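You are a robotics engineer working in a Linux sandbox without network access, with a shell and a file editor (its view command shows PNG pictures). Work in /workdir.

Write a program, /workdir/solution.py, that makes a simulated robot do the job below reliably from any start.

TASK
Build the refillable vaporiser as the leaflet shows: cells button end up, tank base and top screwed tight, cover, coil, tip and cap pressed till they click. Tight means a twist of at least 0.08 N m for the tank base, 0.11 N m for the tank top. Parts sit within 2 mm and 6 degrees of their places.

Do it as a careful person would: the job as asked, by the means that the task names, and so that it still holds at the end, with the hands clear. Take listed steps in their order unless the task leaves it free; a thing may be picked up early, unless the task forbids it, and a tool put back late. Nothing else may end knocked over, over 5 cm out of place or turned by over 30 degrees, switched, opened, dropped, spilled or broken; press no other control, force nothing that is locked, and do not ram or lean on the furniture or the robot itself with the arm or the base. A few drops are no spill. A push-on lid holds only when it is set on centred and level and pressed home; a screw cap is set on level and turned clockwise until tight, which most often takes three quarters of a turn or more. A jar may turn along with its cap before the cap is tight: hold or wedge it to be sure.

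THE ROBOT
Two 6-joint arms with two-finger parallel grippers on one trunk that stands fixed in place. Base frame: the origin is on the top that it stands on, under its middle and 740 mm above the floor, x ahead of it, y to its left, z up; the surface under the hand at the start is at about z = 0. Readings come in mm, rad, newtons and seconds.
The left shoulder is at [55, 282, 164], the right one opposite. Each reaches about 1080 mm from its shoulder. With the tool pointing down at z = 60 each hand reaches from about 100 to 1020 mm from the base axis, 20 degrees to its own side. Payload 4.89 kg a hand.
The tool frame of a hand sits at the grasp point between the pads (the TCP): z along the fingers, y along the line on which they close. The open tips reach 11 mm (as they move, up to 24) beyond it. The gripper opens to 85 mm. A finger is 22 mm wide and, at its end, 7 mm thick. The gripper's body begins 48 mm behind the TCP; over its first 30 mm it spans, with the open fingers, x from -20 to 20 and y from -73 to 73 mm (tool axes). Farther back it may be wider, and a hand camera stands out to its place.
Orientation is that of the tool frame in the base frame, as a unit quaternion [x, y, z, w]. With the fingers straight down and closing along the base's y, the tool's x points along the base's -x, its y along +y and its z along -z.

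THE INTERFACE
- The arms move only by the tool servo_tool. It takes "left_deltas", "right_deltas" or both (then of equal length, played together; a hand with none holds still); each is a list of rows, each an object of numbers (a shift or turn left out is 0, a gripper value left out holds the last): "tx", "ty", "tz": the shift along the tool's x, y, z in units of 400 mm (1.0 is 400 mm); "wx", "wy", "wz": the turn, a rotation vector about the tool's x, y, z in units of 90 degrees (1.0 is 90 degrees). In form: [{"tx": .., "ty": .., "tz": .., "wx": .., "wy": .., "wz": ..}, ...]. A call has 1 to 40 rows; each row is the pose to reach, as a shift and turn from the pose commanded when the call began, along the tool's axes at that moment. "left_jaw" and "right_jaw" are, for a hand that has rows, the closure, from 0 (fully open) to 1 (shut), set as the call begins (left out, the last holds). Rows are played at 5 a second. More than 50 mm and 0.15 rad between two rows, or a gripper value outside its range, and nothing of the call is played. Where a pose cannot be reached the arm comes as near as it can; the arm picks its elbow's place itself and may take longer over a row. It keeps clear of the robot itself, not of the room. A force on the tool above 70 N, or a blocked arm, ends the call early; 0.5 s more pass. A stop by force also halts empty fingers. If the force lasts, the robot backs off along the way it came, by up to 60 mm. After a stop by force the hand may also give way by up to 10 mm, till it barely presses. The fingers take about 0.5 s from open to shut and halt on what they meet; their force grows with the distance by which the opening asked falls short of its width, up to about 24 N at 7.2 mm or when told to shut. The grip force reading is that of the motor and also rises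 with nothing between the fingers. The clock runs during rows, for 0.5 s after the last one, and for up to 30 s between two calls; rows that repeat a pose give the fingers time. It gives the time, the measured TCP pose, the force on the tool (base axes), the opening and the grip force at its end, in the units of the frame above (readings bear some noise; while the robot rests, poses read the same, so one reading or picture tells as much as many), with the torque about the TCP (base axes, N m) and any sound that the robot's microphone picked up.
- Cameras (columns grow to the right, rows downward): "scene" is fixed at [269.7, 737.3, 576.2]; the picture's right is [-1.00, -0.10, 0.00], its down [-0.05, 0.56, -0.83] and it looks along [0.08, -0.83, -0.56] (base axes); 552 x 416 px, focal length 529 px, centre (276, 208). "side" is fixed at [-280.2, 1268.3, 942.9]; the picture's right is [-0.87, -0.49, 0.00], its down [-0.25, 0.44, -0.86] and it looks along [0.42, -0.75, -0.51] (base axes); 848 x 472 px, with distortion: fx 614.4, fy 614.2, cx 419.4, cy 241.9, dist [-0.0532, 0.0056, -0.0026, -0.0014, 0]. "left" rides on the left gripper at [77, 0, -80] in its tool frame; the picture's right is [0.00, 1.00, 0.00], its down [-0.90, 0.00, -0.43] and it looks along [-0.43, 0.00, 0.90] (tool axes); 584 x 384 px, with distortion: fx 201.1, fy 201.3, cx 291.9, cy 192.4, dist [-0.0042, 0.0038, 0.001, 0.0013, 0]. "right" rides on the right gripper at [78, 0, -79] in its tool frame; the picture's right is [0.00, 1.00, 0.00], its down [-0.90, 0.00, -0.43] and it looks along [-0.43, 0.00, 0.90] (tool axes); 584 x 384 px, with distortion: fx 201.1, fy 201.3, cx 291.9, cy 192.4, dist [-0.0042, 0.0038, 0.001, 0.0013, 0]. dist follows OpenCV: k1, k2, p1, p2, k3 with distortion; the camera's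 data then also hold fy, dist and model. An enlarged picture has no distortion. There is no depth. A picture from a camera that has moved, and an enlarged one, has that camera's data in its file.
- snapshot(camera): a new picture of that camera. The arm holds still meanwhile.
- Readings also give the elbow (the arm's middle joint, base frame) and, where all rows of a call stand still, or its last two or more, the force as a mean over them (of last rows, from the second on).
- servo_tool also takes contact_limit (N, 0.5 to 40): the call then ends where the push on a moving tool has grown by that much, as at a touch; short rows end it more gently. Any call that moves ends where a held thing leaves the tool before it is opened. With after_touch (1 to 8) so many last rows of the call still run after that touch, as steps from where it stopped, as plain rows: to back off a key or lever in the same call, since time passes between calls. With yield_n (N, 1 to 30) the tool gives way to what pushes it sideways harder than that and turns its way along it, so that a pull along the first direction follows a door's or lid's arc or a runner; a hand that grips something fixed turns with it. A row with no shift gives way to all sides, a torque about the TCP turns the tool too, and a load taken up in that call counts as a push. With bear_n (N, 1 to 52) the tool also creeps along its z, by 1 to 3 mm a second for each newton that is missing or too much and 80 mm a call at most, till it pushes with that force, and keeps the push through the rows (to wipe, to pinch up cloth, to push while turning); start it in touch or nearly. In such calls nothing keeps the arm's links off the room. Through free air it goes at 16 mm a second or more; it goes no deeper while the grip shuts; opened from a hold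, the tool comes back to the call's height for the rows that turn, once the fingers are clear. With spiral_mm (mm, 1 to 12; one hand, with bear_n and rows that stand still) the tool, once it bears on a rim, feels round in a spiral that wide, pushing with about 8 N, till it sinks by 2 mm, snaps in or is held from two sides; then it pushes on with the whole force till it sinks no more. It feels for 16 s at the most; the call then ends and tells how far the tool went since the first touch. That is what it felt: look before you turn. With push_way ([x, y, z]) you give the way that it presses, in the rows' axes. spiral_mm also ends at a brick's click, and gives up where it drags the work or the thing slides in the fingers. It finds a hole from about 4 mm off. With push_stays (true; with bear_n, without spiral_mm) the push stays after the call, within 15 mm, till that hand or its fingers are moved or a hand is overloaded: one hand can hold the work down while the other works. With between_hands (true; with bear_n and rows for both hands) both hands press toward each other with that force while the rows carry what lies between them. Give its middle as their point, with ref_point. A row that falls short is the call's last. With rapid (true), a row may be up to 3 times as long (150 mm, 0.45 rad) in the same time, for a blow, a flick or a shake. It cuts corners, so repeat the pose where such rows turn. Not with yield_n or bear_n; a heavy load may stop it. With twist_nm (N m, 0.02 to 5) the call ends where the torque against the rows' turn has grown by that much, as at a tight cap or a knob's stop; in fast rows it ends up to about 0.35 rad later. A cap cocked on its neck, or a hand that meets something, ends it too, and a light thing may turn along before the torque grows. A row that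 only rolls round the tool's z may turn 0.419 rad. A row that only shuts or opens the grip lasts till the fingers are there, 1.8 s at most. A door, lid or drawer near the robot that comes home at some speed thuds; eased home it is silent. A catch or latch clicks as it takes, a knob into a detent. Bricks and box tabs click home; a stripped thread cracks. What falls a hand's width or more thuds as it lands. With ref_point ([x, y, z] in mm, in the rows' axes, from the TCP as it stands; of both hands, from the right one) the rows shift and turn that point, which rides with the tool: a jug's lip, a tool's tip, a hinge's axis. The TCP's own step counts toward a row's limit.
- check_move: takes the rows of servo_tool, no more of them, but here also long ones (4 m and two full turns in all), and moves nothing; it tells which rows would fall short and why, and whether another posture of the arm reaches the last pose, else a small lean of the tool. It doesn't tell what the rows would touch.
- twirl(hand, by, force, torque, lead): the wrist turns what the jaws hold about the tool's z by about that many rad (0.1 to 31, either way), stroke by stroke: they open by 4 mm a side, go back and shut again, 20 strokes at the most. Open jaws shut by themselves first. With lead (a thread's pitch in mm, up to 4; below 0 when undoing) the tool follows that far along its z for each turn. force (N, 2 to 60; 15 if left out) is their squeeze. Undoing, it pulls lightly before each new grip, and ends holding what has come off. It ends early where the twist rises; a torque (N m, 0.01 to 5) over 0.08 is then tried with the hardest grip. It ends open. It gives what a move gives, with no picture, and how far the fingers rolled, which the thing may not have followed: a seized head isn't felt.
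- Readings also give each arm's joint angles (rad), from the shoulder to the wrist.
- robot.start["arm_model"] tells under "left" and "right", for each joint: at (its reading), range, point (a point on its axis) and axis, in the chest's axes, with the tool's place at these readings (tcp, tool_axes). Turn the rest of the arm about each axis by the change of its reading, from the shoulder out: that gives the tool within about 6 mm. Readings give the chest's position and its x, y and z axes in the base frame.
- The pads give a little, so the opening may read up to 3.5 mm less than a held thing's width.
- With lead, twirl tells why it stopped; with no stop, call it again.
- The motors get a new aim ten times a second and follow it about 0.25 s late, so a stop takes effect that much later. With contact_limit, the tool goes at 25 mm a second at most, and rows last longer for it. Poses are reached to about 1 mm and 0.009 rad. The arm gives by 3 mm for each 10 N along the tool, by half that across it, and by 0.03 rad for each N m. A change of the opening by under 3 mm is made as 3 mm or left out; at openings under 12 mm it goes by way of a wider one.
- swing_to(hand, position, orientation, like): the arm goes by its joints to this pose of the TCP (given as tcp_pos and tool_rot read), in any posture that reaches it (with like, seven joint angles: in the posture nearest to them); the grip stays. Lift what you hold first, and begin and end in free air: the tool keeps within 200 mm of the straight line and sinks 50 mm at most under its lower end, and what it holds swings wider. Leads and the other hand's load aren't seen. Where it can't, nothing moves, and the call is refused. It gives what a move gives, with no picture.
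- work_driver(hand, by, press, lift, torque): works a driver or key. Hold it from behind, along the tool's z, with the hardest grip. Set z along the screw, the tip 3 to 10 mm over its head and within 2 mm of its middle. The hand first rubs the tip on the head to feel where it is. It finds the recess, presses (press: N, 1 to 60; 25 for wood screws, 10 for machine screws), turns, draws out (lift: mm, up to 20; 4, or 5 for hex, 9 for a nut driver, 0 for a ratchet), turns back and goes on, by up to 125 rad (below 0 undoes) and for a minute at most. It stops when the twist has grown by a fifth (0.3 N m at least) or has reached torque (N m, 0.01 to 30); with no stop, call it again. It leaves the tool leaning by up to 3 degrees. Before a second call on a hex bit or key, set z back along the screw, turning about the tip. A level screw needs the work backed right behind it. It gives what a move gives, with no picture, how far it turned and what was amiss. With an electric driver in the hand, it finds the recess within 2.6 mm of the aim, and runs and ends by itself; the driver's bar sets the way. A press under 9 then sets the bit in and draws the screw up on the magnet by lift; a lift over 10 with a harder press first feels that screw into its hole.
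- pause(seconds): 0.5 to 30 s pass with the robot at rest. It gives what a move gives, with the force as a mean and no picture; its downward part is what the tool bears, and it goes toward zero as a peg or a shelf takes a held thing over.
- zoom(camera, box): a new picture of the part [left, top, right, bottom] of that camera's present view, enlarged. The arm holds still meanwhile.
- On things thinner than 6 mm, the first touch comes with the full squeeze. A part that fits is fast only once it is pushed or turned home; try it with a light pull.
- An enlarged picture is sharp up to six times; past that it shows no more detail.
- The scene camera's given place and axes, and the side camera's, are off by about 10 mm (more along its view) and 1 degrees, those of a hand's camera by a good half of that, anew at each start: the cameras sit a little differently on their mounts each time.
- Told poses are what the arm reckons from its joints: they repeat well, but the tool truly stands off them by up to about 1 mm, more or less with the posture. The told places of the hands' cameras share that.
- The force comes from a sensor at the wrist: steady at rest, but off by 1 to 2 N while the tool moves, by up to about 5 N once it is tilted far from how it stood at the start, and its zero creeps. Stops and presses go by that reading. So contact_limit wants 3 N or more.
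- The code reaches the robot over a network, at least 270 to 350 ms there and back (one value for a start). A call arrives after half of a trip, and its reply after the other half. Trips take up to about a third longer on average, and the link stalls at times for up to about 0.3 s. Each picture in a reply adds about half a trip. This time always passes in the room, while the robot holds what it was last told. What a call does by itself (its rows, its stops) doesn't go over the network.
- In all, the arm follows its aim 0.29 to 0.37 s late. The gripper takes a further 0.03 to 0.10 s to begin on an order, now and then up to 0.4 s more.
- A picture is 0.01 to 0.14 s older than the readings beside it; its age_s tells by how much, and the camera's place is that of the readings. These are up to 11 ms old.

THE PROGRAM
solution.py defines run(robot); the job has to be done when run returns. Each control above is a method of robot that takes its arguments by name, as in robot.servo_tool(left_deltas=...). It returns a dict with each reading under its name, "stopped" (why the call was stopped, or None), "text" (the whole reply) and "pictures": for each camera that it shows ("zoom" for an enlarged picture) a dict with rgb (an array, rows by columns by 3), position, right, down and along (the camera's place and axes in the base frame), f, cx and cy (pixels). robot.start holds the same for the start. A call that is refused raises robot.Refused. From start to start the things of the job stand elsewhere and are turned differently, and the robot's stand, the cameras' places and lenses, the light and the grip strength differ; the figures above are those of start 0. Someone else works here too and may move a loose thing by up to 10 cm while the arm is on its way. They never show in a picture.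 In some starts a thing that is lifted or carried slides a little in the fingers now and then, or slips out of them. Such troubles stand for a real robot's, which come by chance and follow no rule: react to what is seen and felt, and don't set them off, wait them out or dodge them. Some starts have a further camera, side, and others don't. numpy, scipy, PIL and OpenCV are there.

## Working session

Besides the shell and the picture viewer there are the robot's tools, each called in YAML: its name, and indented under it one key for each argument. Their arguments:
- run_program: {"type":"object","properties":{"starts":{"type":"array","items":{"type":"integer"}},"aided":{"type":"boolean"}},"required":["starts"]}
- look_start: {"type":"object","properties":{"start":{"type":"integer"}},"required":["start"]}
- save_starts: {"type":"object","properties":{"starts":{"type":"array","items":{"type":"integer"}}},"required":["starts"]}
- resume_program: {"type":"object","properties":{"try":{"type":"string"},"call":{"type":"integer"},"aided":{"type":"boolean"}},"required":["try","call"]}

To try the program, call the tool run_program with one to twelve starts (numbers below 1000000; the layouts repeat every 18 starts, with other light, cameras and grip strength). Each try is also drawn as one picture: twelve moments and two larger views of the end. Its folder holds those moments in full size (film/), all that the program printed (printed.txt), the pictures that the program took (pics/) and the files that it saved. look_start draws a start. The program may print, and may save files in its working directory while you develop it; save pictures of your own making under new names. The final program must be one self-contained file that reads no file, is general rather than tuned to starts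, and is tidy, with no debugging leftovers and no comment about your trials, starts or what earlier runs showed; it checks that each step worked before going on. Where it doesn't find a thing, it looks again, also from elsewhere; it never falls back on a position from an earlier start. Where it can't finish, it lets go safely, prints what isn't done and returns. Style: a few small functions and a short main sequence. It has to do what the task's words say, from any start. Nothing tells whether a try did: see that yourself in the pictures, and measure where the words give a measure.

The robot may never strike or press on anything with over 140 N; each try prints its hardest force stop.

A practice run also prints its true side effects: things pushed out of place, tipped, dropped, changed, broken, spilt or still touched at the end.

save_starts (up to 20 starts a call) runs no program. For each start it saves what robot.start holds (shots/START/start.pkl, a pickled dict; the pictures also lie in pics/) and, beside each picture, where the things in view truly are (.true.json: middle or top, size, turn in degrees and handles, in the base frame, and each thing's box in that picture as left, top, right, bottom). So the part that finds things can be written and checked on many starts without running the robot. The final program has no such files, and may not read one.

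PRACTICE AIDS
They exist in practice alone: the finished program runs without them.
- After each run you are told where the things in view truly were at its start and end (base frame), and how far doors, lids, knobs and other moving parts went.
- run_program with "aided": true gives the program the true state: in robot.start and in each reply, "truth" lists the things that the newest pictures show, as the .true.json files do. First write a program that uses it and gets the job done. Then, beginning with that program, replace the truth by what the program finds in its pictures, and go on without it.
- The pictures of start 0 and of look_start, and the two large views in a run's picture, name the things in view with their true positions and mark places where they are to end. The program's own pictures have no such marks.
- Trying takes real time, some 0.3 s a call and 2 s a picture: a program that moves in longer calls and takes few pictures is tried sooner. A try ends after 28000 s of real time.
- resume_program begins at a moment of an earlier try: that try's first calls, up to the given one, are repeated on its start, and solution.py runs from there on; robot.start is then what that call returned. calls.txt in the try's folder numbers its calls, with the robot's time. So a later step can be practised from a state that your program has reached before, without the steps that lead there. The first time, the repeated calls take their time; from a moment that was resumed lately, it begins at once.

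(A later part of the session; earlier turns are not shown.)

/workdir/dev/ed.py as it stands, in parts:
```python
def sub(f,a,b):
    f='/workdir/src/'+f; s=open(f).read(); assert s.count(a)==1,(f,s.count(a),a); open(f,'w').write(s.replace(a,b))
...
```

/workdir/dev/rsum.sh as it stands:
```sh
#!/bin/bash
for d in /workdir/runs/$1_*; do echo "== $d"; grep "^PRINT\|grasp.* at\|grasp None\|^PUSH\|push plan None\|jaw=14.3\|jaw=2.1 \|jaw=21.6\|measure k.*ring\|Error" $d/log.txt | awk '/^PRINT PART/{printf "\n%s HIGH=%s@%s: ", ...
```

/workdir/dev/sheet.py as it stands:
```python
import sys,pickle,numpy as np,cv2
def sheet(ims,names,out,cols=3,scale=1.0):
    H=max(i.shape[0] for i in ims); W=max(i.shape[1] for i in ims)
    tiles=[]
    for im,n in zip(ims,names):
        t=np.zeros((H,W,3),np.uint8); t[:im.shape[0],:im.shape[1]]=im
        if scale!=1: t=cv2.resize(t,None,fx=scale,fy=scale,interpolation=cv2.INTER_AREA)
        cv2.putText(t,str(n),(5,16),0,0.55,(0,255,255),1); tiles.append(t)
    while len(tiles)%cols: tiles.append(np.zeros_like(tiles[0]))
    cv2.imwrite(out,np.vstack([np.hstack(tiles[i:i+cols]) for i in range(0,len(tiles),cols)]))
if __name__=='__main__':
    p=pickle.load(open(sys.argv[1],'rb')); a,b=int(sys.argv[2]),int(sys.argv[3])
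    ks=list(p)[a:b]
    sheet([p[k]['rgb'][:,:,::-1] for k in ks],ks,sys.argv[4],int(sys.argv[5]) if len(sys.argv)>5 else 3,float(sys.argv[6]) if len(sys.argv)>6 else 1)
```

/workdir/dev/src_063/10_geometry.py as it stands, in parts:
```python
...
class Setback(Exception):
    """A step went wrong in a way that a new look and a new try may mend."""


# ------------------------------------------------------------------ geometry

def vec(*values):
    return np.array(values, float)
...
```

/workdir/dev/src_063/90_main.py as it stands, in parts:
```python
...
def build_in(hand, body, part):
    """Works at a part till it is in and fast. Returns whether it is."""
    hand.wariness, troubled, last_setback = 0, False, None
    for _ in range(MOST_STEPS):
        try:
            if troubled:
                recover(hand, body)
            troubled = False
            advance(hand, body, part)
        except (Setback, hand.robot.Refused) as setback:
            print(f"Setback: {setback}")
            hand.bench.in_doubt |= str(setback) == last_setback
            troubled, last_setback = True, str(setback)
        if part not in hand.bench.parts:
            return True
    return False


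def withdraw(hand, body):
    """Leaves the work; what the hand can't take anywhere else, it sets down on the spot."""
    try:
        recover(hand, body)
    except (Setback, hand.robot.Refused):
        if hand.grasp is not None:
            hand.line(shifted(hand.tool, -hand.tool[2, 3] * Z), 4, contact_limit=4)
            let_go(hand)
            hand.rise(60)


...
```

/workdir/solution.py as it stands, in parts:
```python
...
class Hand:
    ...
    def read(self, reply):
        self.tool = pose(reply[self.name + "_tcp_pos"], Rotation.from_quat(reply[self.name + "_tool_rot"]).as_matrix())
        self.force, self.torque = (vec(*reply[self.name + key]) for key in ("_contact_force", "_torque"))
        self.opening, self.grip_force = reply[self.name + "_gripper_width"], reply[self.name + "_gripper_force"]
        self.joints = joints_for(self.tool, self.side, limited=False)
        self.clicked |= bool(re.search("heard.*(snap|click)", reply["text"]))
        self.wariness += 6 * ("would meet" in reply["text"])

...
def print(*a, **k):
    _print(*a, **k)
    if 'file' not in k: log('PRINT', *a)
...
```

```bash
cd /workdir; python - <<'E'
import sys; sys.path.insert(0,'dev')
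from ed import *
sub('90_main.py','''        except (Setback, hand.robot.Refused) as setback:''','''        except (*SETBACKS, hand.robot.Refused) as setback:''')
sub('90_main.py','''    except (Setback, hand.robot.Refused):
        if hand.grasp''','''    except (*SETBACKS, hand.robot.Refused):
        if hand.grasp''')
sub('10_geometry.py','''may mend."""

''','''may mend."""


SETBACKS = Setback, ValueError, IndexError      # the latter two where pictures leave nothing to reckon with

''')
E
cat src/40_vision.py
```

```text
# ------------------------------------------------------------------ pictures

LENS_LEAN = 25.5 * DEG
LOOKING_DISTANCE, LOOKING_OPENING = 215, 45
NOMINAL_MOUNT = pose((77, 0, -80), turn(-LENS_LEAN * Y) @ turn(np.pi / 2 * Z))
HUES = {"red": (-34, 16), "orange": (-4, 9), "yellow": (18, 11), "green": (125, 28)}     # degrees: middle, half width


def ramp(value, nothing, all_of_it):
    return np.clip((value - nothing) / (all_of_it - nothing), 0, 1)


def sample(image, pixels):
    flat = np.resize(pixels.astype(np.float32).reshape(-1, 2), (pixels.size // 2048 + 1, 1024, 2))
    values = cv2.remap(image, flat, None, cv2.INTER_LINEAR, borderMode=cv2.BORDER_REPLICATE)
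    return values.reshape(-1, *image.shape[2:])[:pixels.size // 2].reshape(*pixels.shape[:-1], *image.shape[2:])


def tints(rgb):
    """How warm, how green and how light each pixel is. The first two don't change with the exposure."""
    red, green, blue = np.moveaxis(np.log(cv2.GaussianBlur(np.float32(rgb), (0, 0), 0.8) + 10), -1, 0)
    return red - blue, green - (red + blue) / 2, (red + green + blue) / 3


def glass_maps(warm, green, light, table, table_tint, pixels_per_mm):
    """Glass shows where it faces up: a rim as a light ridge, a flank as a sheen that is lighter and paler than the table."""
    def over_table(values):
        return cv2.GaussianBlur(values, (0, 0), blur) - cv2.blur(table * values, wide) / (cv2.blur(table, wide) + 1e-3)
    blur = max(0.8, 0.5 * pixels_per_mm)
    wide, narrow, glint, fringe = ((int(mm * pixels_per_mm) | 1,) * 2 for mm in (60, 7, 3, 5))
    ridge = cv2.morphologyEx(cv2.GaussianBlur(light, (0, 0), blur), cv2.MORPH_TOPHAT, np.ones(narrow))
    bluish = np.uint8((warm / table_tint[0] > .4) & (abs(green - table_tint[1]) < .13))
    bluish = cv2.erode(cv2.morphologyEx(bluish, cv2.MORPH_CLOSE, np.ones(glint)), np.ones(glint))
    return {"glass": ramp(ridge, .025, .08) * (cv2.erode(table, np.ones(fringe)) > .3),
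            "sheen": ramp(over_table(light), .04, .12) * ramp(over_table(warm), 0, .04) * bluish}


def colour_maps(rgb, table_tint, pixels_per_mm):
    """For each colour's name, how clearly each pixel shows it, from 0 to 1."""
    warm, green, light = tints(rgb)
    hue, vivid = np.arctan2(green, warm) / DEG, ramp(np.hypot(warm, green), .15, .3)
    maps = {name: vivid * ramp(abs(hue - middle), half + 3, half - 3) for name, (middle, half) in HUES.items()}
    table = ramp(warm / table_tint[0], .5, .7) * ramp(abs(green - table_tint[1]), .16, .1) * ramp(light, 3.4, 3.7)
    grey = np.clip(1 - table - sum(maps.values()), 0, 1)
    lighter = light - np.percentile(light[table >= min(table.max(), .9)], 70)
    dark = np.maximum(grey * ramp(lighter, .3, .1), ramp(lighter, -.6, -.9) * (1 - maps["green"]) * (1 - maps["red"]))
    maps.update(glass_maps(warm, green, light, table, table_tint, pixels_per_mm), table=table, grey=grey, dark=dark)
    return {name: np.uint8(255 * values) for name, values in maps.items()}


class View:
    """A picture from a hand's camera, with the robot as it stood at that time."""

    def __init__(self, picture, hand):
        self.rgb, self.focal = np.asarray(picture["rgb"]), picture["f"]
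        self.centre = vec(picture["cx"], picture["cy"]) - 0.5
        self.hand, self.tool, self.opening, self.grasp = hand, hand.tool, hand.opening, hand.grasp
        self.screens = np.vstack([hand.spheres(), hand.other.spheres(), STAND])
        self.size = vec(*self.rgb.shape[1::-1])

    @property
    def camera(self):
        return self.tool @ self.hand.mount

    @cached_property
    def maps(self):
        return colour_maps(self.rgb, self.hand.bench.tint, self.focal / max(self.camera[2, 3], 200))

    @cached_property
    def unscreened(self):
        """A coarse mask of the pixels in which the robot doesn't show."""
        grid = np.moveaxis(np.mgrid[0:self.size[1]:4, 0:self.size[0]:4][::-1], 0, -1)
        rays = unit(np.dstack([(grid - self.centre) / self.focal, np.ones(grid.shape[:2])]))
        middles, radii = carry(inv(self.camera), self.screens[:, :3]), self.screens[:, 3] + 3
        outside = norm(middles, axis=1) > radii + 5
        limits = np.sqrt(norm(middles[outside], axis=1) ** 2 - radii[outside] ** 2)
        return np.float32([(row @ middles[outside].T < limits).all(-1) for row in rays])

    def screen(self, spheres=np.zeros((0, 4))):
        """Adds spheres through which it doesn't see, and has the mask drawn anew."""
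        self.screens = np.vstack([self.screens, spheres])
        vars(self).pop("unscreened", None)

    def pixels(self, in_camera):
        return self.centre + self.focal * in_camera[..., :2] / np.maximum(in_camera[..., 2:], 1)

    def project(self, points):
        return self.pixels(carry(inv(self.camera), points))

    def shows(self, pixels):
        return ((pixels > 1) & (pixels < self.size - 2)).all(-1)

    def shows_freely(self, pixels):
        return self.shows(pixels) & (sample(self.unscreened, pixels / 4) > .9)

    def share(self, colour, pixels):
        return sample(self.maps[colour], pixels) / np.float32(255)

    @lru_cache(12)
    def blurred(self, blur):
        return cv2.GaussianBlur(np.sqrt(self.rgb + np.float32(8)) * 20, (0, 0), blur)

    def colours(self, pixels, blur):
        return sample(self.blurred(blur), pixels)

    def trace(self, pieces, in_camera):
        """The visible edge points of a shape, their pixels and their normals in the picture."""
        in_tool = self.hand.mount @ in_camera
        screens = [(block, in_tool) for block in finger_blocks(self.opening)]
        if self.grasp is not None and self.grasp.part.pieces is not pieces:
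            screens += [(piece, inv(self.grasp.hold) @ in_tool) for piece in self.grasp.part.pieces]
        points, ways = outline(pieces, inv(in_camera)[:3, 3], screens)
        pixels = self.pixels(carry(in_camera, points))
        normals = unit(self.pixels(carry(in_camera, points + 0.1 * ways)) - pixels)[:, ::-1] * (1, -1)
        return points, pixels, normals

    def nearest_edges(self, pixels, normals, reach):
        """How far along each normal the nearest clear edge lies, and how clear it is (0 to 1)."""
        steps = np.arange(-reach - 1, reach + 1.1, 0.5)
        rays = pixels[:, None] + normals[:, None] * steps[:, None]
        profile = sum(self.colours(rays + k * normals[:, None, ::-1] * (1, -1), 1.0) for k in (-1.5, 0, 1.5)) / 3
        slope = norm(profile[:, 2:] - profile[:, :-2], axis=2)
        before, at, after, steps = slope[:, :-2], slope[:, 1:-1], slope[:, 2:], steps[2:-2]
        clear = ((at >= before) & (at > after)) * at ** 2 / (at ** 2 + 9)
        best = np.arange(len(at)), np.argmax(clear * at ** 0.25 * np.exp(-(steps / reach) ** 2), 1)
        finer = 0.25 * (after - before)[best] / np.maximum((2 * at - before - after)[best], 1e-6)
        return steps[best[1]] + np.clip(finer, -.25, .25), clear[best] * self.shows(pixels)


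# ------------------------------------------------------------ fitting shapes

class Sight:
    """How a part at about a given pose should show in a view. It rates stacks of poses near that one, from 0 to 1."""

    def __init__(self, view, part, T):
        self.view, self.part, self.in_camera = view, part, inv(view.camera) @ T
        self.colour = "sheen" if part.colour == "glass" and T[2, 2] < .9 else part.colour

    @cached_property
    def edges(self):
        points, _, normals = self.view.trace(self.part.pieces, self.in_camera)
        return thinned(points, 120), thinned(normals, 120)

    @cached_property
    def looks(self):
        return self.part.looks(inv(self.in_camera)[:3, 3], self.colour)

    def pixels(self, points, poses):
        poses = inv(self.view.camera) @ poses
        return self.view.pixels(points @ poses[:, :3, :3].transpose(0, 2, 1) + poses[:, None, :3, 3])

    def rate_edges(self, poses, grain):
        points, normals = self.edges
        if len(points) < 10:
            return np.zeros(len(poses))
        pixels = self.pixels(points, poses)
        blur = max(1.0, round(0.5 * grain * self.view.focal / norm(self.in_camera[:3, 3])))
        across, along = (norm(self.view.colours(pixels + way, blur) - self.view.colours(pixels - way, blur), axis=-1)
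                         for way in (blur * normals, blur * normals[:, ::-1] * (1, -1)))
        return (np.maximum(across - along, 0) / (across + 6) * self.view.shows(pixels)).mean(1)

    def rate_colours(self, poses):
        def share(colour, points):
            return self.view.share(colour, self.pixels(points, poses)).mean(1)
        groups, beside = self.looks
        if not groups or not len(beside):
            return np.zeros(len(poses))
        logs = [np.log(share(colour, points) + .02) for colour, _, points in groups]
        within = np.exp(np.average(logs, 0, [weight for _, weight, _ in groups]))
        return within * (1 - share(self.colour, beside))


def around(T, pivot, reach, count, turns=(0,), axes=(X, Y)):
    """A stack of poses near T: shifted within reach along two axes, and turned about the third."""
    steps = np.linspace(-reach, reach, count)
    shifts = np.zeros((count * count, 4, 4))
    shifts[:, :3, 3] = vec(*itertools.product(steps, steps)) @ vec(*axes)
    return np.vstack([turned(T, angle * np.cross(*axes), carry(T, pivot)) + shifts for angle in turns])


def search(views, part, T, reach, turning=0.0, by_colour=True, axes=(X, Y)):
    """The pose near T, in the plane of two axes, at which the part's edges and colours fit best, and its rating."""
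    sights = [Sight(view, part, T) for view in views]
    while reach > 0.4:
        poses = around(T, part.middle, reach, 7, np.unique(np.linspace(-turning, turning, 5)), axes)
        ratings = np.mean([sight.rate_edges(poses, reach / 3) * (sight.rate_colours(poses) if by_colour else 1)
                           for sight in sights], 0)
        T, reach, turning = poses[ratings.argmax()], reach / 2.5, turning / 2.5
    return T, ratings.max()


def nudged(T, change, pivot=np.zeros(3)):
    """T after a shift and a turn (three numbers each, in the outer axes) about one of its own points."""
    return shifted(turned(T, change[3:6], carry(T, pivot)), change[:3])


def fit(views, part, guess, leeway, frame=np.eye(4), lowest=-1, pivot=None):
    """Lays the part's edges, from a height upward, on those of the pictures, within a leeway along the frame's axes.
    Returns its pose, and the share of its edges that the pictures bear out."""
    def placed(x):
        return frame @ nudged(inv(frame) @ guess, x * leeway, part.middle if pivot is None else pivot)

    def misfit(x):
        rows, T = [x], placed(x)
        for view, points, edges, normals, clear in matches:
            miss = ((view.project(carry(T, points)) - edges) * normals).sum(1)
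            rows.append(clear * miss / np.sqrt((1 + abs(miss)) * len(miss) / 150))
        return np.concatenate(rows)
    x = np.zeros(6)
    for reach in (6, 4, 2.5, 2):
        matches, borne = [], [[0]]
        for view in views:
            traced = view.trace(part.pieces, inv(view.camera) @ placed(x))
            points, pixels, normals = (rows[traced[0][:, 2] > lowest] for rows in traced)
            if len(points) > 10:
                offsets, clear = view.nearest_edges(pixels, normals, reach)
                matches.append((view, points, pixels + normals * offsets[:, None], normals, clear))
                borne.append(clear * (abs(offsets) < 1.3))
        x = least_squares(misfit, x, max_nfev=8).x
    return placed(x), np.concatenate(borne).mean()


def views_of(views, point, radius):
    """The views that show a ball round the point most nearly."""
    rim = point + radius * np.vstack([np.eye(3), -np.eye(3)])
    whole = [view for view in views if view.shows_freely(view.project(rim)).sum() >= 5]
    return sorted(whole, key=lambda view: norm(view.camera[:3, 3] - point))[:4]


def identify(views, part, spots, reach):
    """The ways in which the part may rest near one of the spots, with their ratings, best first."""
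    guesses = []
    for spot in spots:
        chosen = views_of(views, vec(*spot[:2], part.height / 2), part.size / 2)
        for T in part.rests(spot, len(spots) == 1) if chosen else ():
            poses = around(T, part.middle, reach, int(np.clip(reach * 12 / part.size, 7, 17)) | 1)
            ratings = np.mean([Sight(view, part, T).rate_colours(poses) for view in chosen], 0)
            guesses.append((ratings.max() * len(chosen) / (len(chosen) + .7), poses[ratings.argmax()], chosen))
    guesses.sort(key=lambda guess: -guess[0])
    found, tried, axis = [], [], 2 if part.round else 0
    for first, T, chosen in guesses:
        alike = any(norm((T - S)[:2, 3]) < part.size / 2 and abs(T - S)[2].max() < .01 and T[:3, axis] @ S[:3, axis] > .9
                    for S in tried)
        if first > guesses[0][0] / 2.5 and not alike and len(tried) < 40:
            tried.append(T)
            upright = abs(T[2, 2]) > .99 and part.round
            T, rating = search(chosen, part, T, 3 + part.size / 12, 0 if upright else min(.3, 10 / part.size))
            doubts = sum(norm(T[:2, 3] - spot[:2]) < 20 for spot in part.mistaken) + 0.4 * (T[2, 2] < .99)
            found.append((T, rating * 0.6 ** doubts * len(chosen) / (len(chosen) + .7)))
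    return sorted(found, key=lambda pair: -pair[1]) or [(None, 0.0)]


def calibrate(hand, views, part, spot):
    """Finds how the camera sits on the hand, from where the views see the middle of a part that stands near the spot.
    Returns the part's pose and the number of views that agree on it."""
    def misfit(x, height):
        hand.mount = nudged(NOMINAL_MOUNT, x[:6] * vec(5, 5, 6, .01, .01, .01))
        misses = np.ravel([(view.project(x[6:]) - pixel) / view.focal * 1e5 / norm(view.camera[:3, 3] - x[6:])
                           for view, pixel in seen])
        return np.r_[x[:6], misses / np.sqrt(1 + misses ** 2 / 8), (x[8] - height[0]) / height[1]]
    seen = []
    for view in views:
        T, rating = identify([view], part, [spot], 20)[0]
        if rating > .1:
            T = fit([view], part, T, vec(3, 3, 10, 0, 0, 0), view.camera)[0]
            seen.append((view, view.project(carry(T, part.middle))))
    x = least_squares(misfit, np.r_[np.zeros(6), spot[:2], 10], args=[(10, 30)]).x
    T = min(part.rests(x[6:]), key=lambda T: abs(carry(T, part.middle)[2] - x[8]))
    result = least_squares(misfit, x, args=[(carry(T, part.middle)[2], .3)])
    misses = misfit(result.x, (0, 1))[6:-1].reshape(-1, 2)
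    for view in views:
        view.screen()
    return shifted(T, (result.x[6:] - x[6:]) * (1, 1, 0)), (norm(misses, axis=1) < 1.6).sum()
```

```bash
cd /workdir; cp -r src dev/src_068; cat dev/build.sh; dev/build.sh final; wc solution.py; python -c "
import ast;ast.parse(open('solution.py').read());import solution;print('ok')"; grep -n "HIGH\|TODO\|debug\|print(" solution.py; python -m pyflakes solution.py 2>&1 | head
```

```text
#!/bin/bash
# dev/build.sh [final]
cd /workdir
if [ "$1" = final ]; then cat src/*.py > solution.py; else
(cat src/*.py; echo; echo "DEV_WRAPPED = [n for n in 'find_parts tune_camera inspect sight_seat still_there seen_off drift sight_hold take push put_down lay slip_in tamp screw tighten fasten recover make_room'.split() if n in globals()]"; cat dev/tail.py) > solution.py; fi
python -c "import ast;ast.parse(open('solution.py').read())" && wc -l solution.py
1897 solution.py
 1897 12503 95670 solution.py
ok
361:JOINT_HIGH = vec(2.9, 1.85, 2.74, 4.65, 2.75, 2.98)
407:    return joints if not limited or (reach > 60 and (joints > JOINT_LOW).all() and (joints < JOINT_HIGH).all()) else None
1010:            return [up, np.clip(middle, JOINT_LOW, JOINT_HIGH), down]
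1315:    blocked = turns[(abs(joints[:, 5]) > JOINT_HIGH[5] - .1) | (gaps < needed)]
1868:            print(f"Setback: {setback}")
1897:    print("Not done: " + ", ".join(left) if left else "The vaporiser is built.")
python3.13: No module named pyflakes
```

run_program:
  starts: [162,163,164,165,166,167,168,169]

```text
start 162: the program ran to its end; ended at 1102 s after 536 calls; force stops 0; side effects: none; picture: runs/068_start162/film.png
truly, at the start (base frame, mm): vaporiser body middle [365.0, 113.0, 38.0], turned 58.0 degrees; battery cell middle [327.0, 284.0, 33.0], turned 132.0 degrees; battery cell middle [287.0, 39.0, 33.0], turned -77.0 degrees; air ring middle [334.0, -79.0, 17.0], turned -89.0 degrees; seal ring middle [334.0, -131.0, 16.0], turned -90.0 degrees; tank tube middle [252.0, 110.0, 13.0], turned 132.0 degrees; cell cover middle [447.0, 291.0, 8.0], turned -8.0 degrees; tank base middle [245.0, -107.0, 15.0], turned 160.0 degrees; heating coil middle [405.0, 29.0, 6.0], turned -63.0 degrees; tank top middle [467.0, -205.0, 12.0], turned 139.0 degrees; drip tip middle [105.0, -83.0, 8.0], turned 130.0 degrees; dust cap middle [233.0, -22.0, 7.0], turned 60.0 degrees; dosing plunger middle [384.0, 406.0, 63.0], turned -90.0 degrees; dosing plunger middle [384.0, 450.0, 63.0], turned -90.0 degrees; dosing plunger middle [384.0, 494.0, 63.0], turned -90.0 degrees; leaflet middle [618.0, 68.0, 133.0], turned -94.0 degrees
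truly, at the end (base frame, mm): vaporiser body middle [367.0, 112.0, 38.0], turned 55.0 degrees; battery cell middle [351.0, 89.0, 39.0], turned 111.0 degrees; battery cell middle [364.0, 109.0, 39.0], turned -37.0 degrees; air ring middle [381.0, 133.0, 89.0], turned -96.0 degrees; seal ring middle [382.0, 133.0, 95.0], turned -48.0 degrees; tank tube middle [381.0, 133.0, 110.0], turned 106.0 degrees; cell cover middle [357.0, 99.0, 68.0], turned 55.0 degrees; tank base middle [381.0, 133.0, 87.0], turned -130.0 degrees; heating coil middle [381.0, 133.0, 106.0], turned 123.0 degrees; tank top middle [381.0, 133.0, 123.0], turned 163.0 degrees; drip tip middle [381.0, 133.0, 140.0], turned -76.0 degrees; dust cap middle [381.0, 133.0, 147.0], turned 132.0 degrees; leaflet middle [618.0, 68.0, 133.0], turned -94.0 degrees; dosing plunger middle [384.0, 406.0, 63.0], turned -90.0 degrees; dosing plunger middle [384.0, 450.0, 63.0], turned -90.0 degrees; thumb nut middle [294.0, 415.0, 9.0], turned -90.0 degrees
The vaporiser is built.

start 163: the program ran to its end; ended at 1210 s after 589 calls; force stops 0; side effects: none; picture: runs/068_start163/film.png
truly, at the start (base frame, mm): vaporiser body middle [407.0, 107.0, 38.0], turned 155.0 degrees; battery cell middle [425.0, 213.0, 33.0], turned -91.0 degrees; battery cell middle [329.0, 11.0, 33.0], turned 93.0 degrees; air ring middle [334.0, -79.0, 17.0], turned -90.0 degrees; seal ring middle [334.0, -131.0, 16.0], turned -90.0 degrees; tank tube middle [470.0, -156.0, 13.0], turned 4.0 degrees; cell cover middle [214.0, 199.0, 8.0], turned -77.0 degrees; tank base middle [376.0, -287.0, 15.0], turned -95.0 degrees; heating coil middle [290.0, 100.0, 6.0], turned 17.0 degrees; tank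 top middle [429.0, 10.0, 12.0], turned -152.0 degrees; drip tip middle [234.0, 15.0, 8.0], turned -9.0 degrees; dust cap middle [269.0, -71.0, 7.0], turned -162.0 degrees; leaflet middle [594.0, 117.0, 133.0], turned -86.0 degrees; dosing plunger middle [384.0, 450.0, 63.0], turned -90.0 degrees; dosing plunger middle [384.0, 406.0, 63.0], turned -90.0 degrees; leaflet middle [608.0, 665.0, 133.0], turned -90.0 degrees
truly, at the end (base frame, mm): vaporiser body middle [409.0, 111.0, 38.0], turned 162.0 degrees; battery cell middle [436.0, 103.0, 39.0], turned -109.0 degrees; battery cell middle [413.0, 110.0, 39.0], turned 120.0 degrees; air ring middle [385.0, 120.0, 89.0], turned -34.0 degrees; seal ring middle [385.0, 120.0, 95.0], turned -21.0 degrees; tank tube middle [385.0, 119.0, 110.0], turned 11.0 degrees; cell cover middle [425.0, 106.0, 68.0], turned -18.0 degrees; tank base middle [385.0, 119.0, 87.0], turned -39.0 degrees; heating coil middle [385.0, 119.0, 106.0], turned -71.0 degrees; tank top middle [385.0, 119.0, 123.0], turned -163.0 degrees; drip tip middle [385.0, 119.0, 140.0], turned -73.0 degrees; dust cap middle [385.0, 119.0, 147.0], turned -90.0 degrees; leaflet middle [594.0, 117.0, 133.0], turned -86.0 degrees; dosing plunger middle [384.0, 406.0, 63.0], turned -90.0 degrees; dosing plunger middle [384.0, 450.0, 63.0], turned -90.0 degrees; thumb nut middle [294.0, 415.0, 9.0], turned -90.0 degrees
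The vaporiser is built.

start 164: the program ran to its end; ended at 1207 s after 609 calls; force stops 0; side effects: none; picture: runs/068_start164/film.png
truly, at the start (base frame, mm): vaporiser body middle [256.0, 112.0, 38.0], turned -58.0 degrees; battery cell middle [272.0, 200.0, 33.0], turned 115.0 degrees; battery cell middle [408.0, 95.0, 33.0], turned -95.0 degrees; air ring middle [334.0, -79.0, 17.0], turned -90.0 degrees; seal ring middle [334.0, -131.0, 16.0], turned -90.0 degrees; tank tube middle [470.0, 67.0, 13.0], turned -39.0 degrees; cell cover middle [447.0, -12.0, 8.0], turned 94.0 degrees; tank base middle [352.0, -220.0, 15.0], turned -71.0 degrees; heating coil middle [300.0, 27.0, 6.0], turned -60.0 degrees; tank top middle [574.0, -209.0, 12.0], turned -86.0 degrees; drip tip middle [364.0, 141.0, 8.0], turned -123.0 degrees; dust cap middle [274.0, -237.0, 7.0], turned 28.0 degrees; leaflet middle [614.0, 41.0, 133.0], turned -89.0 degrees; dosing plunger middle [384.0, 406.0, 63.0], turned -90.0 degrees; dosing plunger middle [384.0, 450.0, 63.0], turned -90.0 degrees; dosing plunger middle [384.0, 494.0, 63.0], turned -90.0 degrees
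truly, at the end (base frame, mm): vaporiser body middle [269.0, 112.0, 38.0], turned -82.0 degrees; battery cell middle [268.0, 117.0, 39.0], turned 123.0 degrees; battery cell middle [264.0, 140.0, 39.0], turned -118.0 degrees; air ring middle [272.0, 87.0, 89.0], turned -67.0 degrees; seal ring middle [273.0, 87.0, 95.0], turned -112.0 degrees; tank tube middle [272.0, 87.0, 110.0], turned -68.0 degrees; cell cover middle [266.0, 128.0, 68.0], turned 98.0 degrees; tank base middle [272.0, 87.0, 87.0], turned -92.0 degrees; heating coil middle [272.0, 87.0, 106.0], turned 58.0 degrees; tank top middle [272.0, 87.0, 123.0], turned 5.0 degrees; drip tip middle [272.0, 87.0, 140.0], turned -114.0 degrees; dust cap middle [272.0, 87.0, 147.0], turned 82.0 degrees; leaflet middle [614.0, 41.0, 133.0], turned -89.0 degrees; dosing plunger middle [384.0, 406.0, 63.0], turned -90.0 degrees; thumb nut middle [294.0, 415.0, 9.0], turned -90.0 degrees; dosing plunger middle [384.0, 450.0, 63.0], turned -90.0 degrees
The vaporiser is built.

start 165: the program ran to its end; ended at 1253 s after 627 calls; force stops 0; side effects: none; picture: runs/068_start165/film.png
truly, at the start (base frame, mm): vaporiser body middle [365.0, -15.0, 38.0], turned -148.0 degrees; battery cell middle [468.0, 135.0, 33.0], turned 92.0 degrees; battery cell middle [371.0, -109.0, 33.0], turned 137.0 degrees; air ring middle [334.0, -179.0, 17.0], turned -90.0 degrees; seal ring middle [334.0, -231.0, 16.0], turned -90.0 degrees; tank tube middle [323.0, -371.0, 13.0], turned -66.0 degrees; cell cover middle [289.0, 217.0, 8.0], turned -134.0 degrees; tank base middle [304.0, 138.0, 15.0], turned -164.0 degrees; heating coil middle [166.0, -203.0, 6.0], turned 15.0 degrees; tank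 top middle [479.0, 81.0, 12.0], turned 163.0 degrees; drip tip middle [234.0, -217.0, 8.0], turned 50.0 degrees; dust cap middle [285.0, -34.0, 7.0], turned 38.0 degrees; leaflet middle [618.0, 29.0, 133.0], turned -92.0 degrees; dosing plunger middle [384.0, 306.0, 63.0], turned -90.0 degrees; dosing plunger middle [384.0, 350.0, 63.0], turned -90.0 degrees; dosing plunger middle [384.0, 394.0, 63.0], turned -90.0 degrees
truly, at the end (base frame, mm): vaporiser body middle [368.0, -18.0, 38.0], turned -149.0 degrees; battery cell middle [372.0, -16.0, 39.0], turned 78.0 degrees; battery cell middle [392.0, -4.0, 39.0], turned 153.0 degrees; air ring middle [346.0, -31.0, 89.0], turned -134.0 degrees; seal ring middle [346.0, -31.0, 95.0], turned -73.0 degrees; tank tube middle [346.0, -31.0, 110.0], turned -80.0 degrees; cell cover middle [381.0, -10.0, 68.0], turned 32.0 degrees; tank base middle [346.0, -31.0, 87.0], turned -133.0 degrees; heating coil middle [346.0, -31.0, 106.0], turned -54.0 degrees; tank top middle [346.0, -31.0, 123.0], turned 170.0 degrees; drip tip middle [346.0, -31.0, 140.0], turned -57.0 degrees; dust cap middle [346.0, -31.0, 147.0], turned 107.0 degrees; leaflet middle [618.0, 29.0, 133.0], turned -92.0 degrees; dosing plunger middle [384.0, 306.0, 63.0], turned -90.0 degrees; dosing plunger middle [384.0, 350.0, 63.0], turned -90.0 degrees; thumb nut middle [294.0, 315.0, 9.0], turned -90.0 degrees
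The vaporiser is built.

start 166: the program ran to its end; ended at 1298 s after 616 calls; force stops 0; side effects: none; picture: runs/068_start166/film.png
truly, at the start (base frame, mm): vaporiser body middle [351.0, 21.0, 38.0], turned 108.0 degrees; battery cell middle [252.0, 212.0, 33.0], turned 112.0 degrees; battery cell middle [278.0, 0.0, 33.0], turned -154.0 degrees; air ring middle [284.0, -129.0, 17.0], turned -90.0 degrees; seal ring middle [284.0, -181.0, 16.0], turned -90.0 degrees; tank tube middle [172.0, 215.0, 13.0], turned -78.0 degrees; cell cover middle [157.0, -4.0, 8.0], turned -89.0 degrees; tank base middle [183.0, -168.0, 15.0], turned 97.0 degrees; heating coil middle [315.0, -258.0, 6.0], turned 74.0 degrees; tank top middle [224.0, -110.0, 12.0], turned -159.0 degrees; drip tip middle [232.0, -275.0, 8.0], turned -100.0 degrees; dust cap middle [310.0, -72.0, 7.0], turned -146.0 degrees; leaflet middle [549.0, 43.0, 133.0], turned -89.0 degrees; dosing plunger middle [334.0, 356.0, 63.0], turned -90.0 degrees; dosing plunger middle [334.0, 400.0, 63.0], turned -90.0 degrees
truly, at the end (base frame, mm): vaporiser body middle [356.0, 21.0, 38.0], turned 114.0 degrees; battery cell middle [367.0, -5.0, 39.0], turned 121.0 degrees; battery cell middle [358.0, 17.0, 39.0], turned -115.0 degrees; air ring middle [346.0, 44.0, 89.0], turned -81.0 degrees; seal ring middle [345.0, 44.0, 95.0], turned -7.0 degrees; tank tube middle [345.0, 44.0, 110.0], turned -99.0 degrees; cell cover middle [362.0, 6.0, 68.0], turned -66.0 degrees; tank base middle [345.0, 44.0, 87.0], turned 121.0 degrees; heating coil middle [345.0, 44.0, 106.0], turned -37.0 degrees; tank top middle [345.0, 44.0, 123.0], turned -132.0 degrees; drip tip middle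 [345.0, 44.0, 140.0], turned -57.0 degrees; dust cap middle [345.0, 44.0, 147.0], turned -108.0 degrees; leaflet middle [549.0, 43.0, 133.0], turned -89.0 degrees; dosing plunger middle [334.0, 356.0, 63.0], turned -90.0 degrees; dosing plunger middle [334.0, 400.0, 63.0], turned -90.0 degrees; thumb nut middle [244.0, 365.0, 9.0], turned -90.0 degrees
The vaporiser is built.

start 167: the program ran to its end; ended at 1860 s after 904 calls; force stops 0; side effects: none; picture: runs/068_start167/film.png
truly, at the start (base frame, mm): vaporiser body middle [162.0, 196.0, 38.0], turned 148.0 degrees; battery cell middle [353.0, 190.0, 33.0], turned -129.0 degrees; battery cell middle [180.0, 22.0, 33.0], turned -130.0 degrees; air ring middle [234.0, -179.0, 17.0], turned -90.0 degrees; seal ring middle [234.0, -231.0, 16.0], turned -90.0 degrees; tank tube middle [256.0, -43.0, 13.0], turned 100.0 degrees; cell cover middle [320.0, -1.0, 8.0], turned -95.0 degrees; tank base middle [260.0, -310.0, 15.0], turned 129.0 degrees; heating coil middle [140.0, -28.0, 6.0], turned 118.0 degrees; tank top middle [74.0, -55.0, 12.0], turned -170.0 degrees; drip tip middle [310.0, -88.0, 8.0], turned -151.0 degrees; dust cap middle [134.0, -241.0, 7.0], turned -64.0 degrees; leaflet middle [509.0, 565.0, 133.0], turned -90.0 degrees; leaflet middle [530.0, -51.0, 133.0], turned -89.0 degrees; dosing plunger middle [284.0, 394.0, 63.0], turned -90.0 degrees; dosing plunger middle [284.0, 350.0, 63.0], turned -90.0 degrees
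truly, at the end (base frame, mm): vaporiser body middle [164.0, 194.0, 38.0], turned 143.0 degrees; battery cell middle [167.0, 191.0, 39.0], turned -165.0 degrees; battery cell middle [186.0, 177.0, 39.0], turned -94.0 degrees; air ring middle [143.0, 209.0, 89.0], turned -175.0 degrees; seal ring middle [143.0, 209.0, 95.0], turned -171.0 degrees; tank tube middle [143.0, 209.0, 110.0], turned 118.0 degrees; cell cover middle [177.0, 184.0, 68.0], turned -37.0 degrees; tank base middle [143.0, 209.0, 87.0], turned -164.0 degrees; heating coil middle [143.0, 209.0, 106.0], turned -61.0 degrees; tank top middle [143.0, 209.0, 123.0], turned -91.0 degrees; drip tip middle [143.0, 209.0, 140.0], turned 37.0 degrees; dust cap middle [143.0, 209.0, 147.0], turned -57.0 degrees; dosing plunger middle [284.0, 306.0, 63.0], turned -90.0 degrees; dosing plunger middle [284.0, 350.0, 63.0], turned -90.0 degrees; thumb nut middle [194.0, 315.0, 9.0], turned -90.0 degrees; dosing plunger middle [284.0, 394.0, 63.0], turned -90.0 degrees
Setback: the left arm fell short: stopped in row 7 (left hand): the held thing left the tool; the commanded pose is now the measured one
Setback: the left arm fell short: stopped in row 3 (left hand): the held thing left the tool; the commanded pose is now the measured one
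Setback: the tube has moved
The vaporiser is built.

start 168: the program ran to its end; ended at 1429 s after 696 calls; force stops 0; side effects: none; picture: runs/068_start168/film.png
truly, at the start (base frame, mm): vaporiser body middle [375.0, -109.0, 38.0], turned 126.0 degrees; battery cell middle [392.0, 53.0, 33.0], turned -155.0 degrees; battery cell middle [247.0, 39.0, 33.0], turned 138.0 degrees; air ring middle [284.0, -179.0, 17.0], turned -90.0 degrees; seal ring middle [284.0, -231.0, 16.0], turned -90.0 degrees; tank tube middle [257.0, 115.0, 13.0], turned -103.0 degrees; cell cover middle [169.0, 149.0, 8.0], turned 77.0 degrees; tank base middle [75.0, -222.0, 15.0], turned -87.0 degrees; heating coil middle [209.0, -139.0, 6.0], turned -84.0 degrees; tank top middle [351.0, 4.0, 12.0], turned 111.0 degrees; drip tip middle [212.0, -99.0, 8.0], turned -180.0 degrees; dust cap middle [166.0, -228.0, 7.0], turned 143.0 degrees; leaflet middle [555.0, 71.0, 133.0], turned -93.0 degrees; dosing plunger middle [334.0, 306.0, 63.0], turned -90.0 degrees; dosing plunger middle [334.0, 350.0, 63.0], turned -90.0 degrees; dosing plunger middle [334.0, 394.0, 63.0], turned -90.0 degrees
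truly, at the end (base frame, mm): vaporiser body middle [500.0, -225.0, 38.0], turned -62.0 degrees; battery cell middle [487.0, -201.0, 39.0], turned 143.0 degrees; battery cell middle [498.0, -222.0, 39.0], turned 77.0 degrees; air ring middle [513.0, -248.0, 89.0], turned -17.0 degrees; seal ring middle [513.0, -248.0, 95.0], turned -160.0 degrees; tank tube middle [513.0, -248.0, 110.0], turned -90.0 degrees; cell cover middle [493.0, -211.0, 68.0], turned 118.0 degrees; tank base middle [513.0, -248.0, 87.0], turned 2.0 degrees; heating coil middle [513.0, -248.0, 106.0], turned 84.0 degrees; tank top middle [513.0, -248.0, 123.0], turned 132.0 degrees; drip tip middle [513.0, -248.0, 140.0], turned -177.0 degrees; dust cap middle [513.0, -248.0, 147.0], turned -142.0 degrees; leaflet middle [555.0, 71.0, 133.0], turned -93.0 degrees
Setback: the fingers missed the body
The vaporiser is built.

start 169: the program ran to its end; ended at 1269 s after 638 calls; force stops 0; side effects: none; picture: runs/068_start169/film.png
truly, at the start (base frame, mm): vaporiser body middle [160.0, 22.0, 38.0], turned 24.0 degrees; battery cell middle [388.0, 10.0, 33.0], turned -75.0 degrees; battery cell middle [214.0, 97.0, 33.0], turned 111.0 degrees; air ring middle [284.0, -229.0, 17.0], turned -90.0 degrees; seal ring middle [284.0, -281.0, 16.0], turned -90.0 degrees; tank tube middle [269.0, 62.0, 13.0], turned -67.0 degrees; cell cover middle [346.0, -57.0, 8.0], turned 32.0 degrees; tank base middle [254.0, -2.0, 15.0], turned -172.0 degrees; tank top middle [236.0, -152.0, 12.0], turned -179.0 degrees; drip tip middle [166.0, -191.0, 8.0], turned -119.0 degrees; leaflet middle [555.0, -7.0, 133.0], turned -83.0 degrees; dosing plunger middle [334.0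, 256.0, 63.0], turned -90.0 degrees; dosing plunger middle [334.0, 300.0, 63.0], turned -90.0 degrees
truly, at the end (base frame, mm): vaporiser body middle [162.0, 21.0, 38.0], turned 21.0 degrees; battery cell middle [135.0, 11.0, 39.0], turned -69.0 degrees; battery cell middle [157.0, 20.0, 39.0], turned 102.0 degrees; air ring middle [185.0, 30.0, 89.0], turned -129.0 degrees; seal ring middle [185.0, 30.0, 95.0], turned -159.0 degrees; tank tube middle [185.0, 30.0, 110.0], turned -90.0 degrees; cell cover middle [146.0, 16.0, 68.0], turned 21.0 degrees; tank base middle [185.0, 30.0, 87.0], turned -166.0 degrees; tank top middle [185.0, 30.0, 123.0], turned -142.0 degrees; drip tip middle [185.0, 30.0, 140.0], turned -95.0 degrees; dust cap middle [185.0, 30.0, 147.0], turned 60.0 degrees; dosing plunger middle [334.0, 256.0, 63.0], turned -90.0 degrees; dosing plunger middle [334.0, 300.0, 63.0], turned -90.0 degrees; leaflet middle [555.0, -7.0, 133.0], turned -83.0 degrees
Setback: there is no way to take the coil
The vaporiser is built.
```

View /workdir/runs/068_start169/film.png

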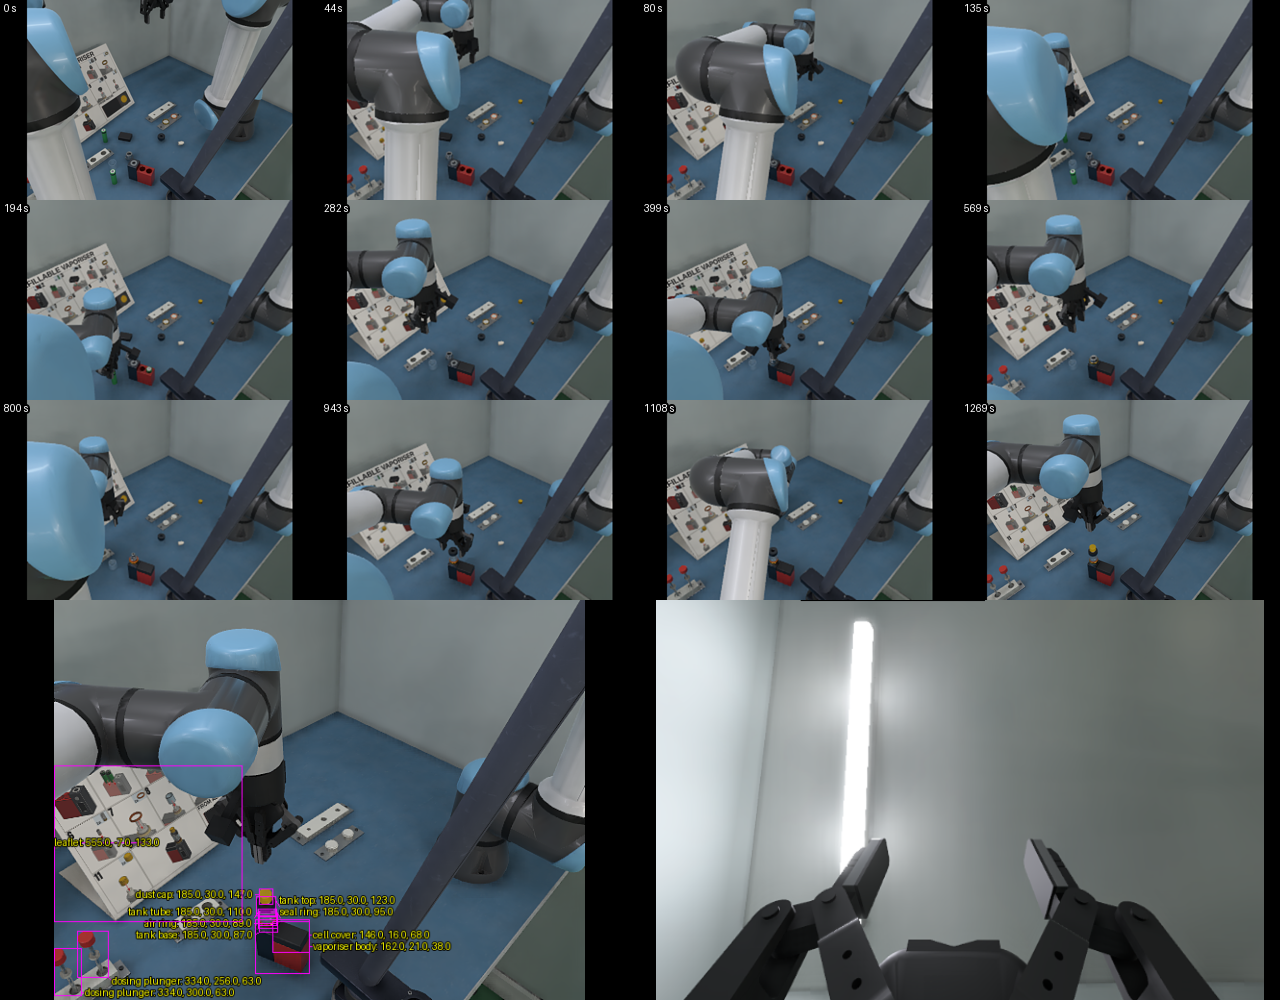

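```bash
cd /workdir; cat runs/068_start169/printed.txt | tail -20; ls runs/068_start169; ls runs/068_start169/film; ls runs/068_start169/pics | wc -l; wc -l runs/068_start169/calls.txt
```

```text
Setback: there is no way to take the coil
The vaporiser is built.
calls.txt
film
film.png
pics
printed.txt
solution.py
00_0s.png
01_44s.png
02_80s.png
03_135s.png
04_194s.png
05_282s.png
06_399s.png
07_569s.png
08_800s.png
09_943s.png
10_1108s.png
11_1269s.png
434
638 runs/068_start169/calls.txt
```

```bash
cd /workdir; head -5 runs/068_start169/calls.txt | cut -c1-200; awk 'NR>=300 && NR<=520' runs/068_start169/calls.txt | cut -c1-110 | awk 'NR%3==0'; cat /tmp/sh.py
```

```text
1 1.4 s servo_tool
2 2.6 s servo_tool
3 12.0 s servo_tool
4 13.1 s servo_tool
5 16.7 s servo_tool
302 585.0 s servo_tool
305 588.4 s zoom
308 592.3 s check_move
311 608.5 s servo_tool
314 611.0 s servo_tool
317 620.1 s zoom
320 626.9 s servo_tool
323 633.1 s zoom
326 647.3 s servo_tool
329 651.5 s servo_tool
332 654.8 s zoom
335 658.9 s servo_tool
338 668.8 s servo_tool
341 675.2 s servo_tool
344 686.5 s servo_tool
347 690.0 s zoom
350 693.9 s zoom
353 697.0 s zoom
356 704.6 s servo_tool
359 707.2 s servo_tool
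362 713.1 s servo_tool
365 718.2 s servo_tool
368 724.4 s servo_tool
371 729.5 s servo_tool
374 735.8 s zoom
377 742.5 s check_move
380 747.4 s servo_tool
383 749.8 s servo_tool
386 757.1 s servo_tool
389 761.6 s servo_tool
392 766.0 s servo_tool
395 772.1 s servo_tool
398 777.1 s servo_tool
401 785.5 s servo_tool
404 790.5 s servo_tool
407 794.9 s servo_tool
410 800.4 s zoom
413 804.8 s check_move
416 809.3 s servo_tool
419 811.8 s servo_tool
422 816.8 s zoom
425 822.8 s servo_tool
428 827.8 s servo_tool
431 832.4 s servo_tool
434 836.7 s servo_tool
437 842.8 s servo_tool
440 851.2 s servo_tool
443 857.7 s zoom
446 864.0 s check_move
449 868.6 s servo_tool
452 871.1 s servo_tool
455 877.3 s zoom
458 882.6 s servo_tool
461 893.9 s servo_tool
464 896.9 s zoom
467 904.3 s servo_tool
470 917.3 s servo_tool
473 923.9 s servo_tool
476 935.2 s servo_tool
479 938.6 s servo_tool
482 951.4 s servo_tool
485 954.4 s zoom
488 962.0 s servo_tool
491 970.9 s servo_tool
494 974.4 s servo_tool
497 979.4 s servo_tool
500 983.8 s servo_tool
503 986.8 s zoom
506 991.6 s servo_tool
509 998.2 s servo_tool
512 1002.4 s servo_tool
515 1011.1 s servo_tool
518 1026.0 s zoom
import sys,glob,cv2
sys.path.insert(0,'/workdir/dev')
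from sheet import sheet
d=sys.argv[1]; fs=[glob.glob(f'/workdir/runs/{d}/k{int(k):03d}_*')[0] for k in sys.argv[2:]]
sheet([cv2.imread(f) for f in fs],[f.split('/')[-1] for f in fs],'/tmp/s.png',3 if len(fs)!=4 else 2,.8)
```

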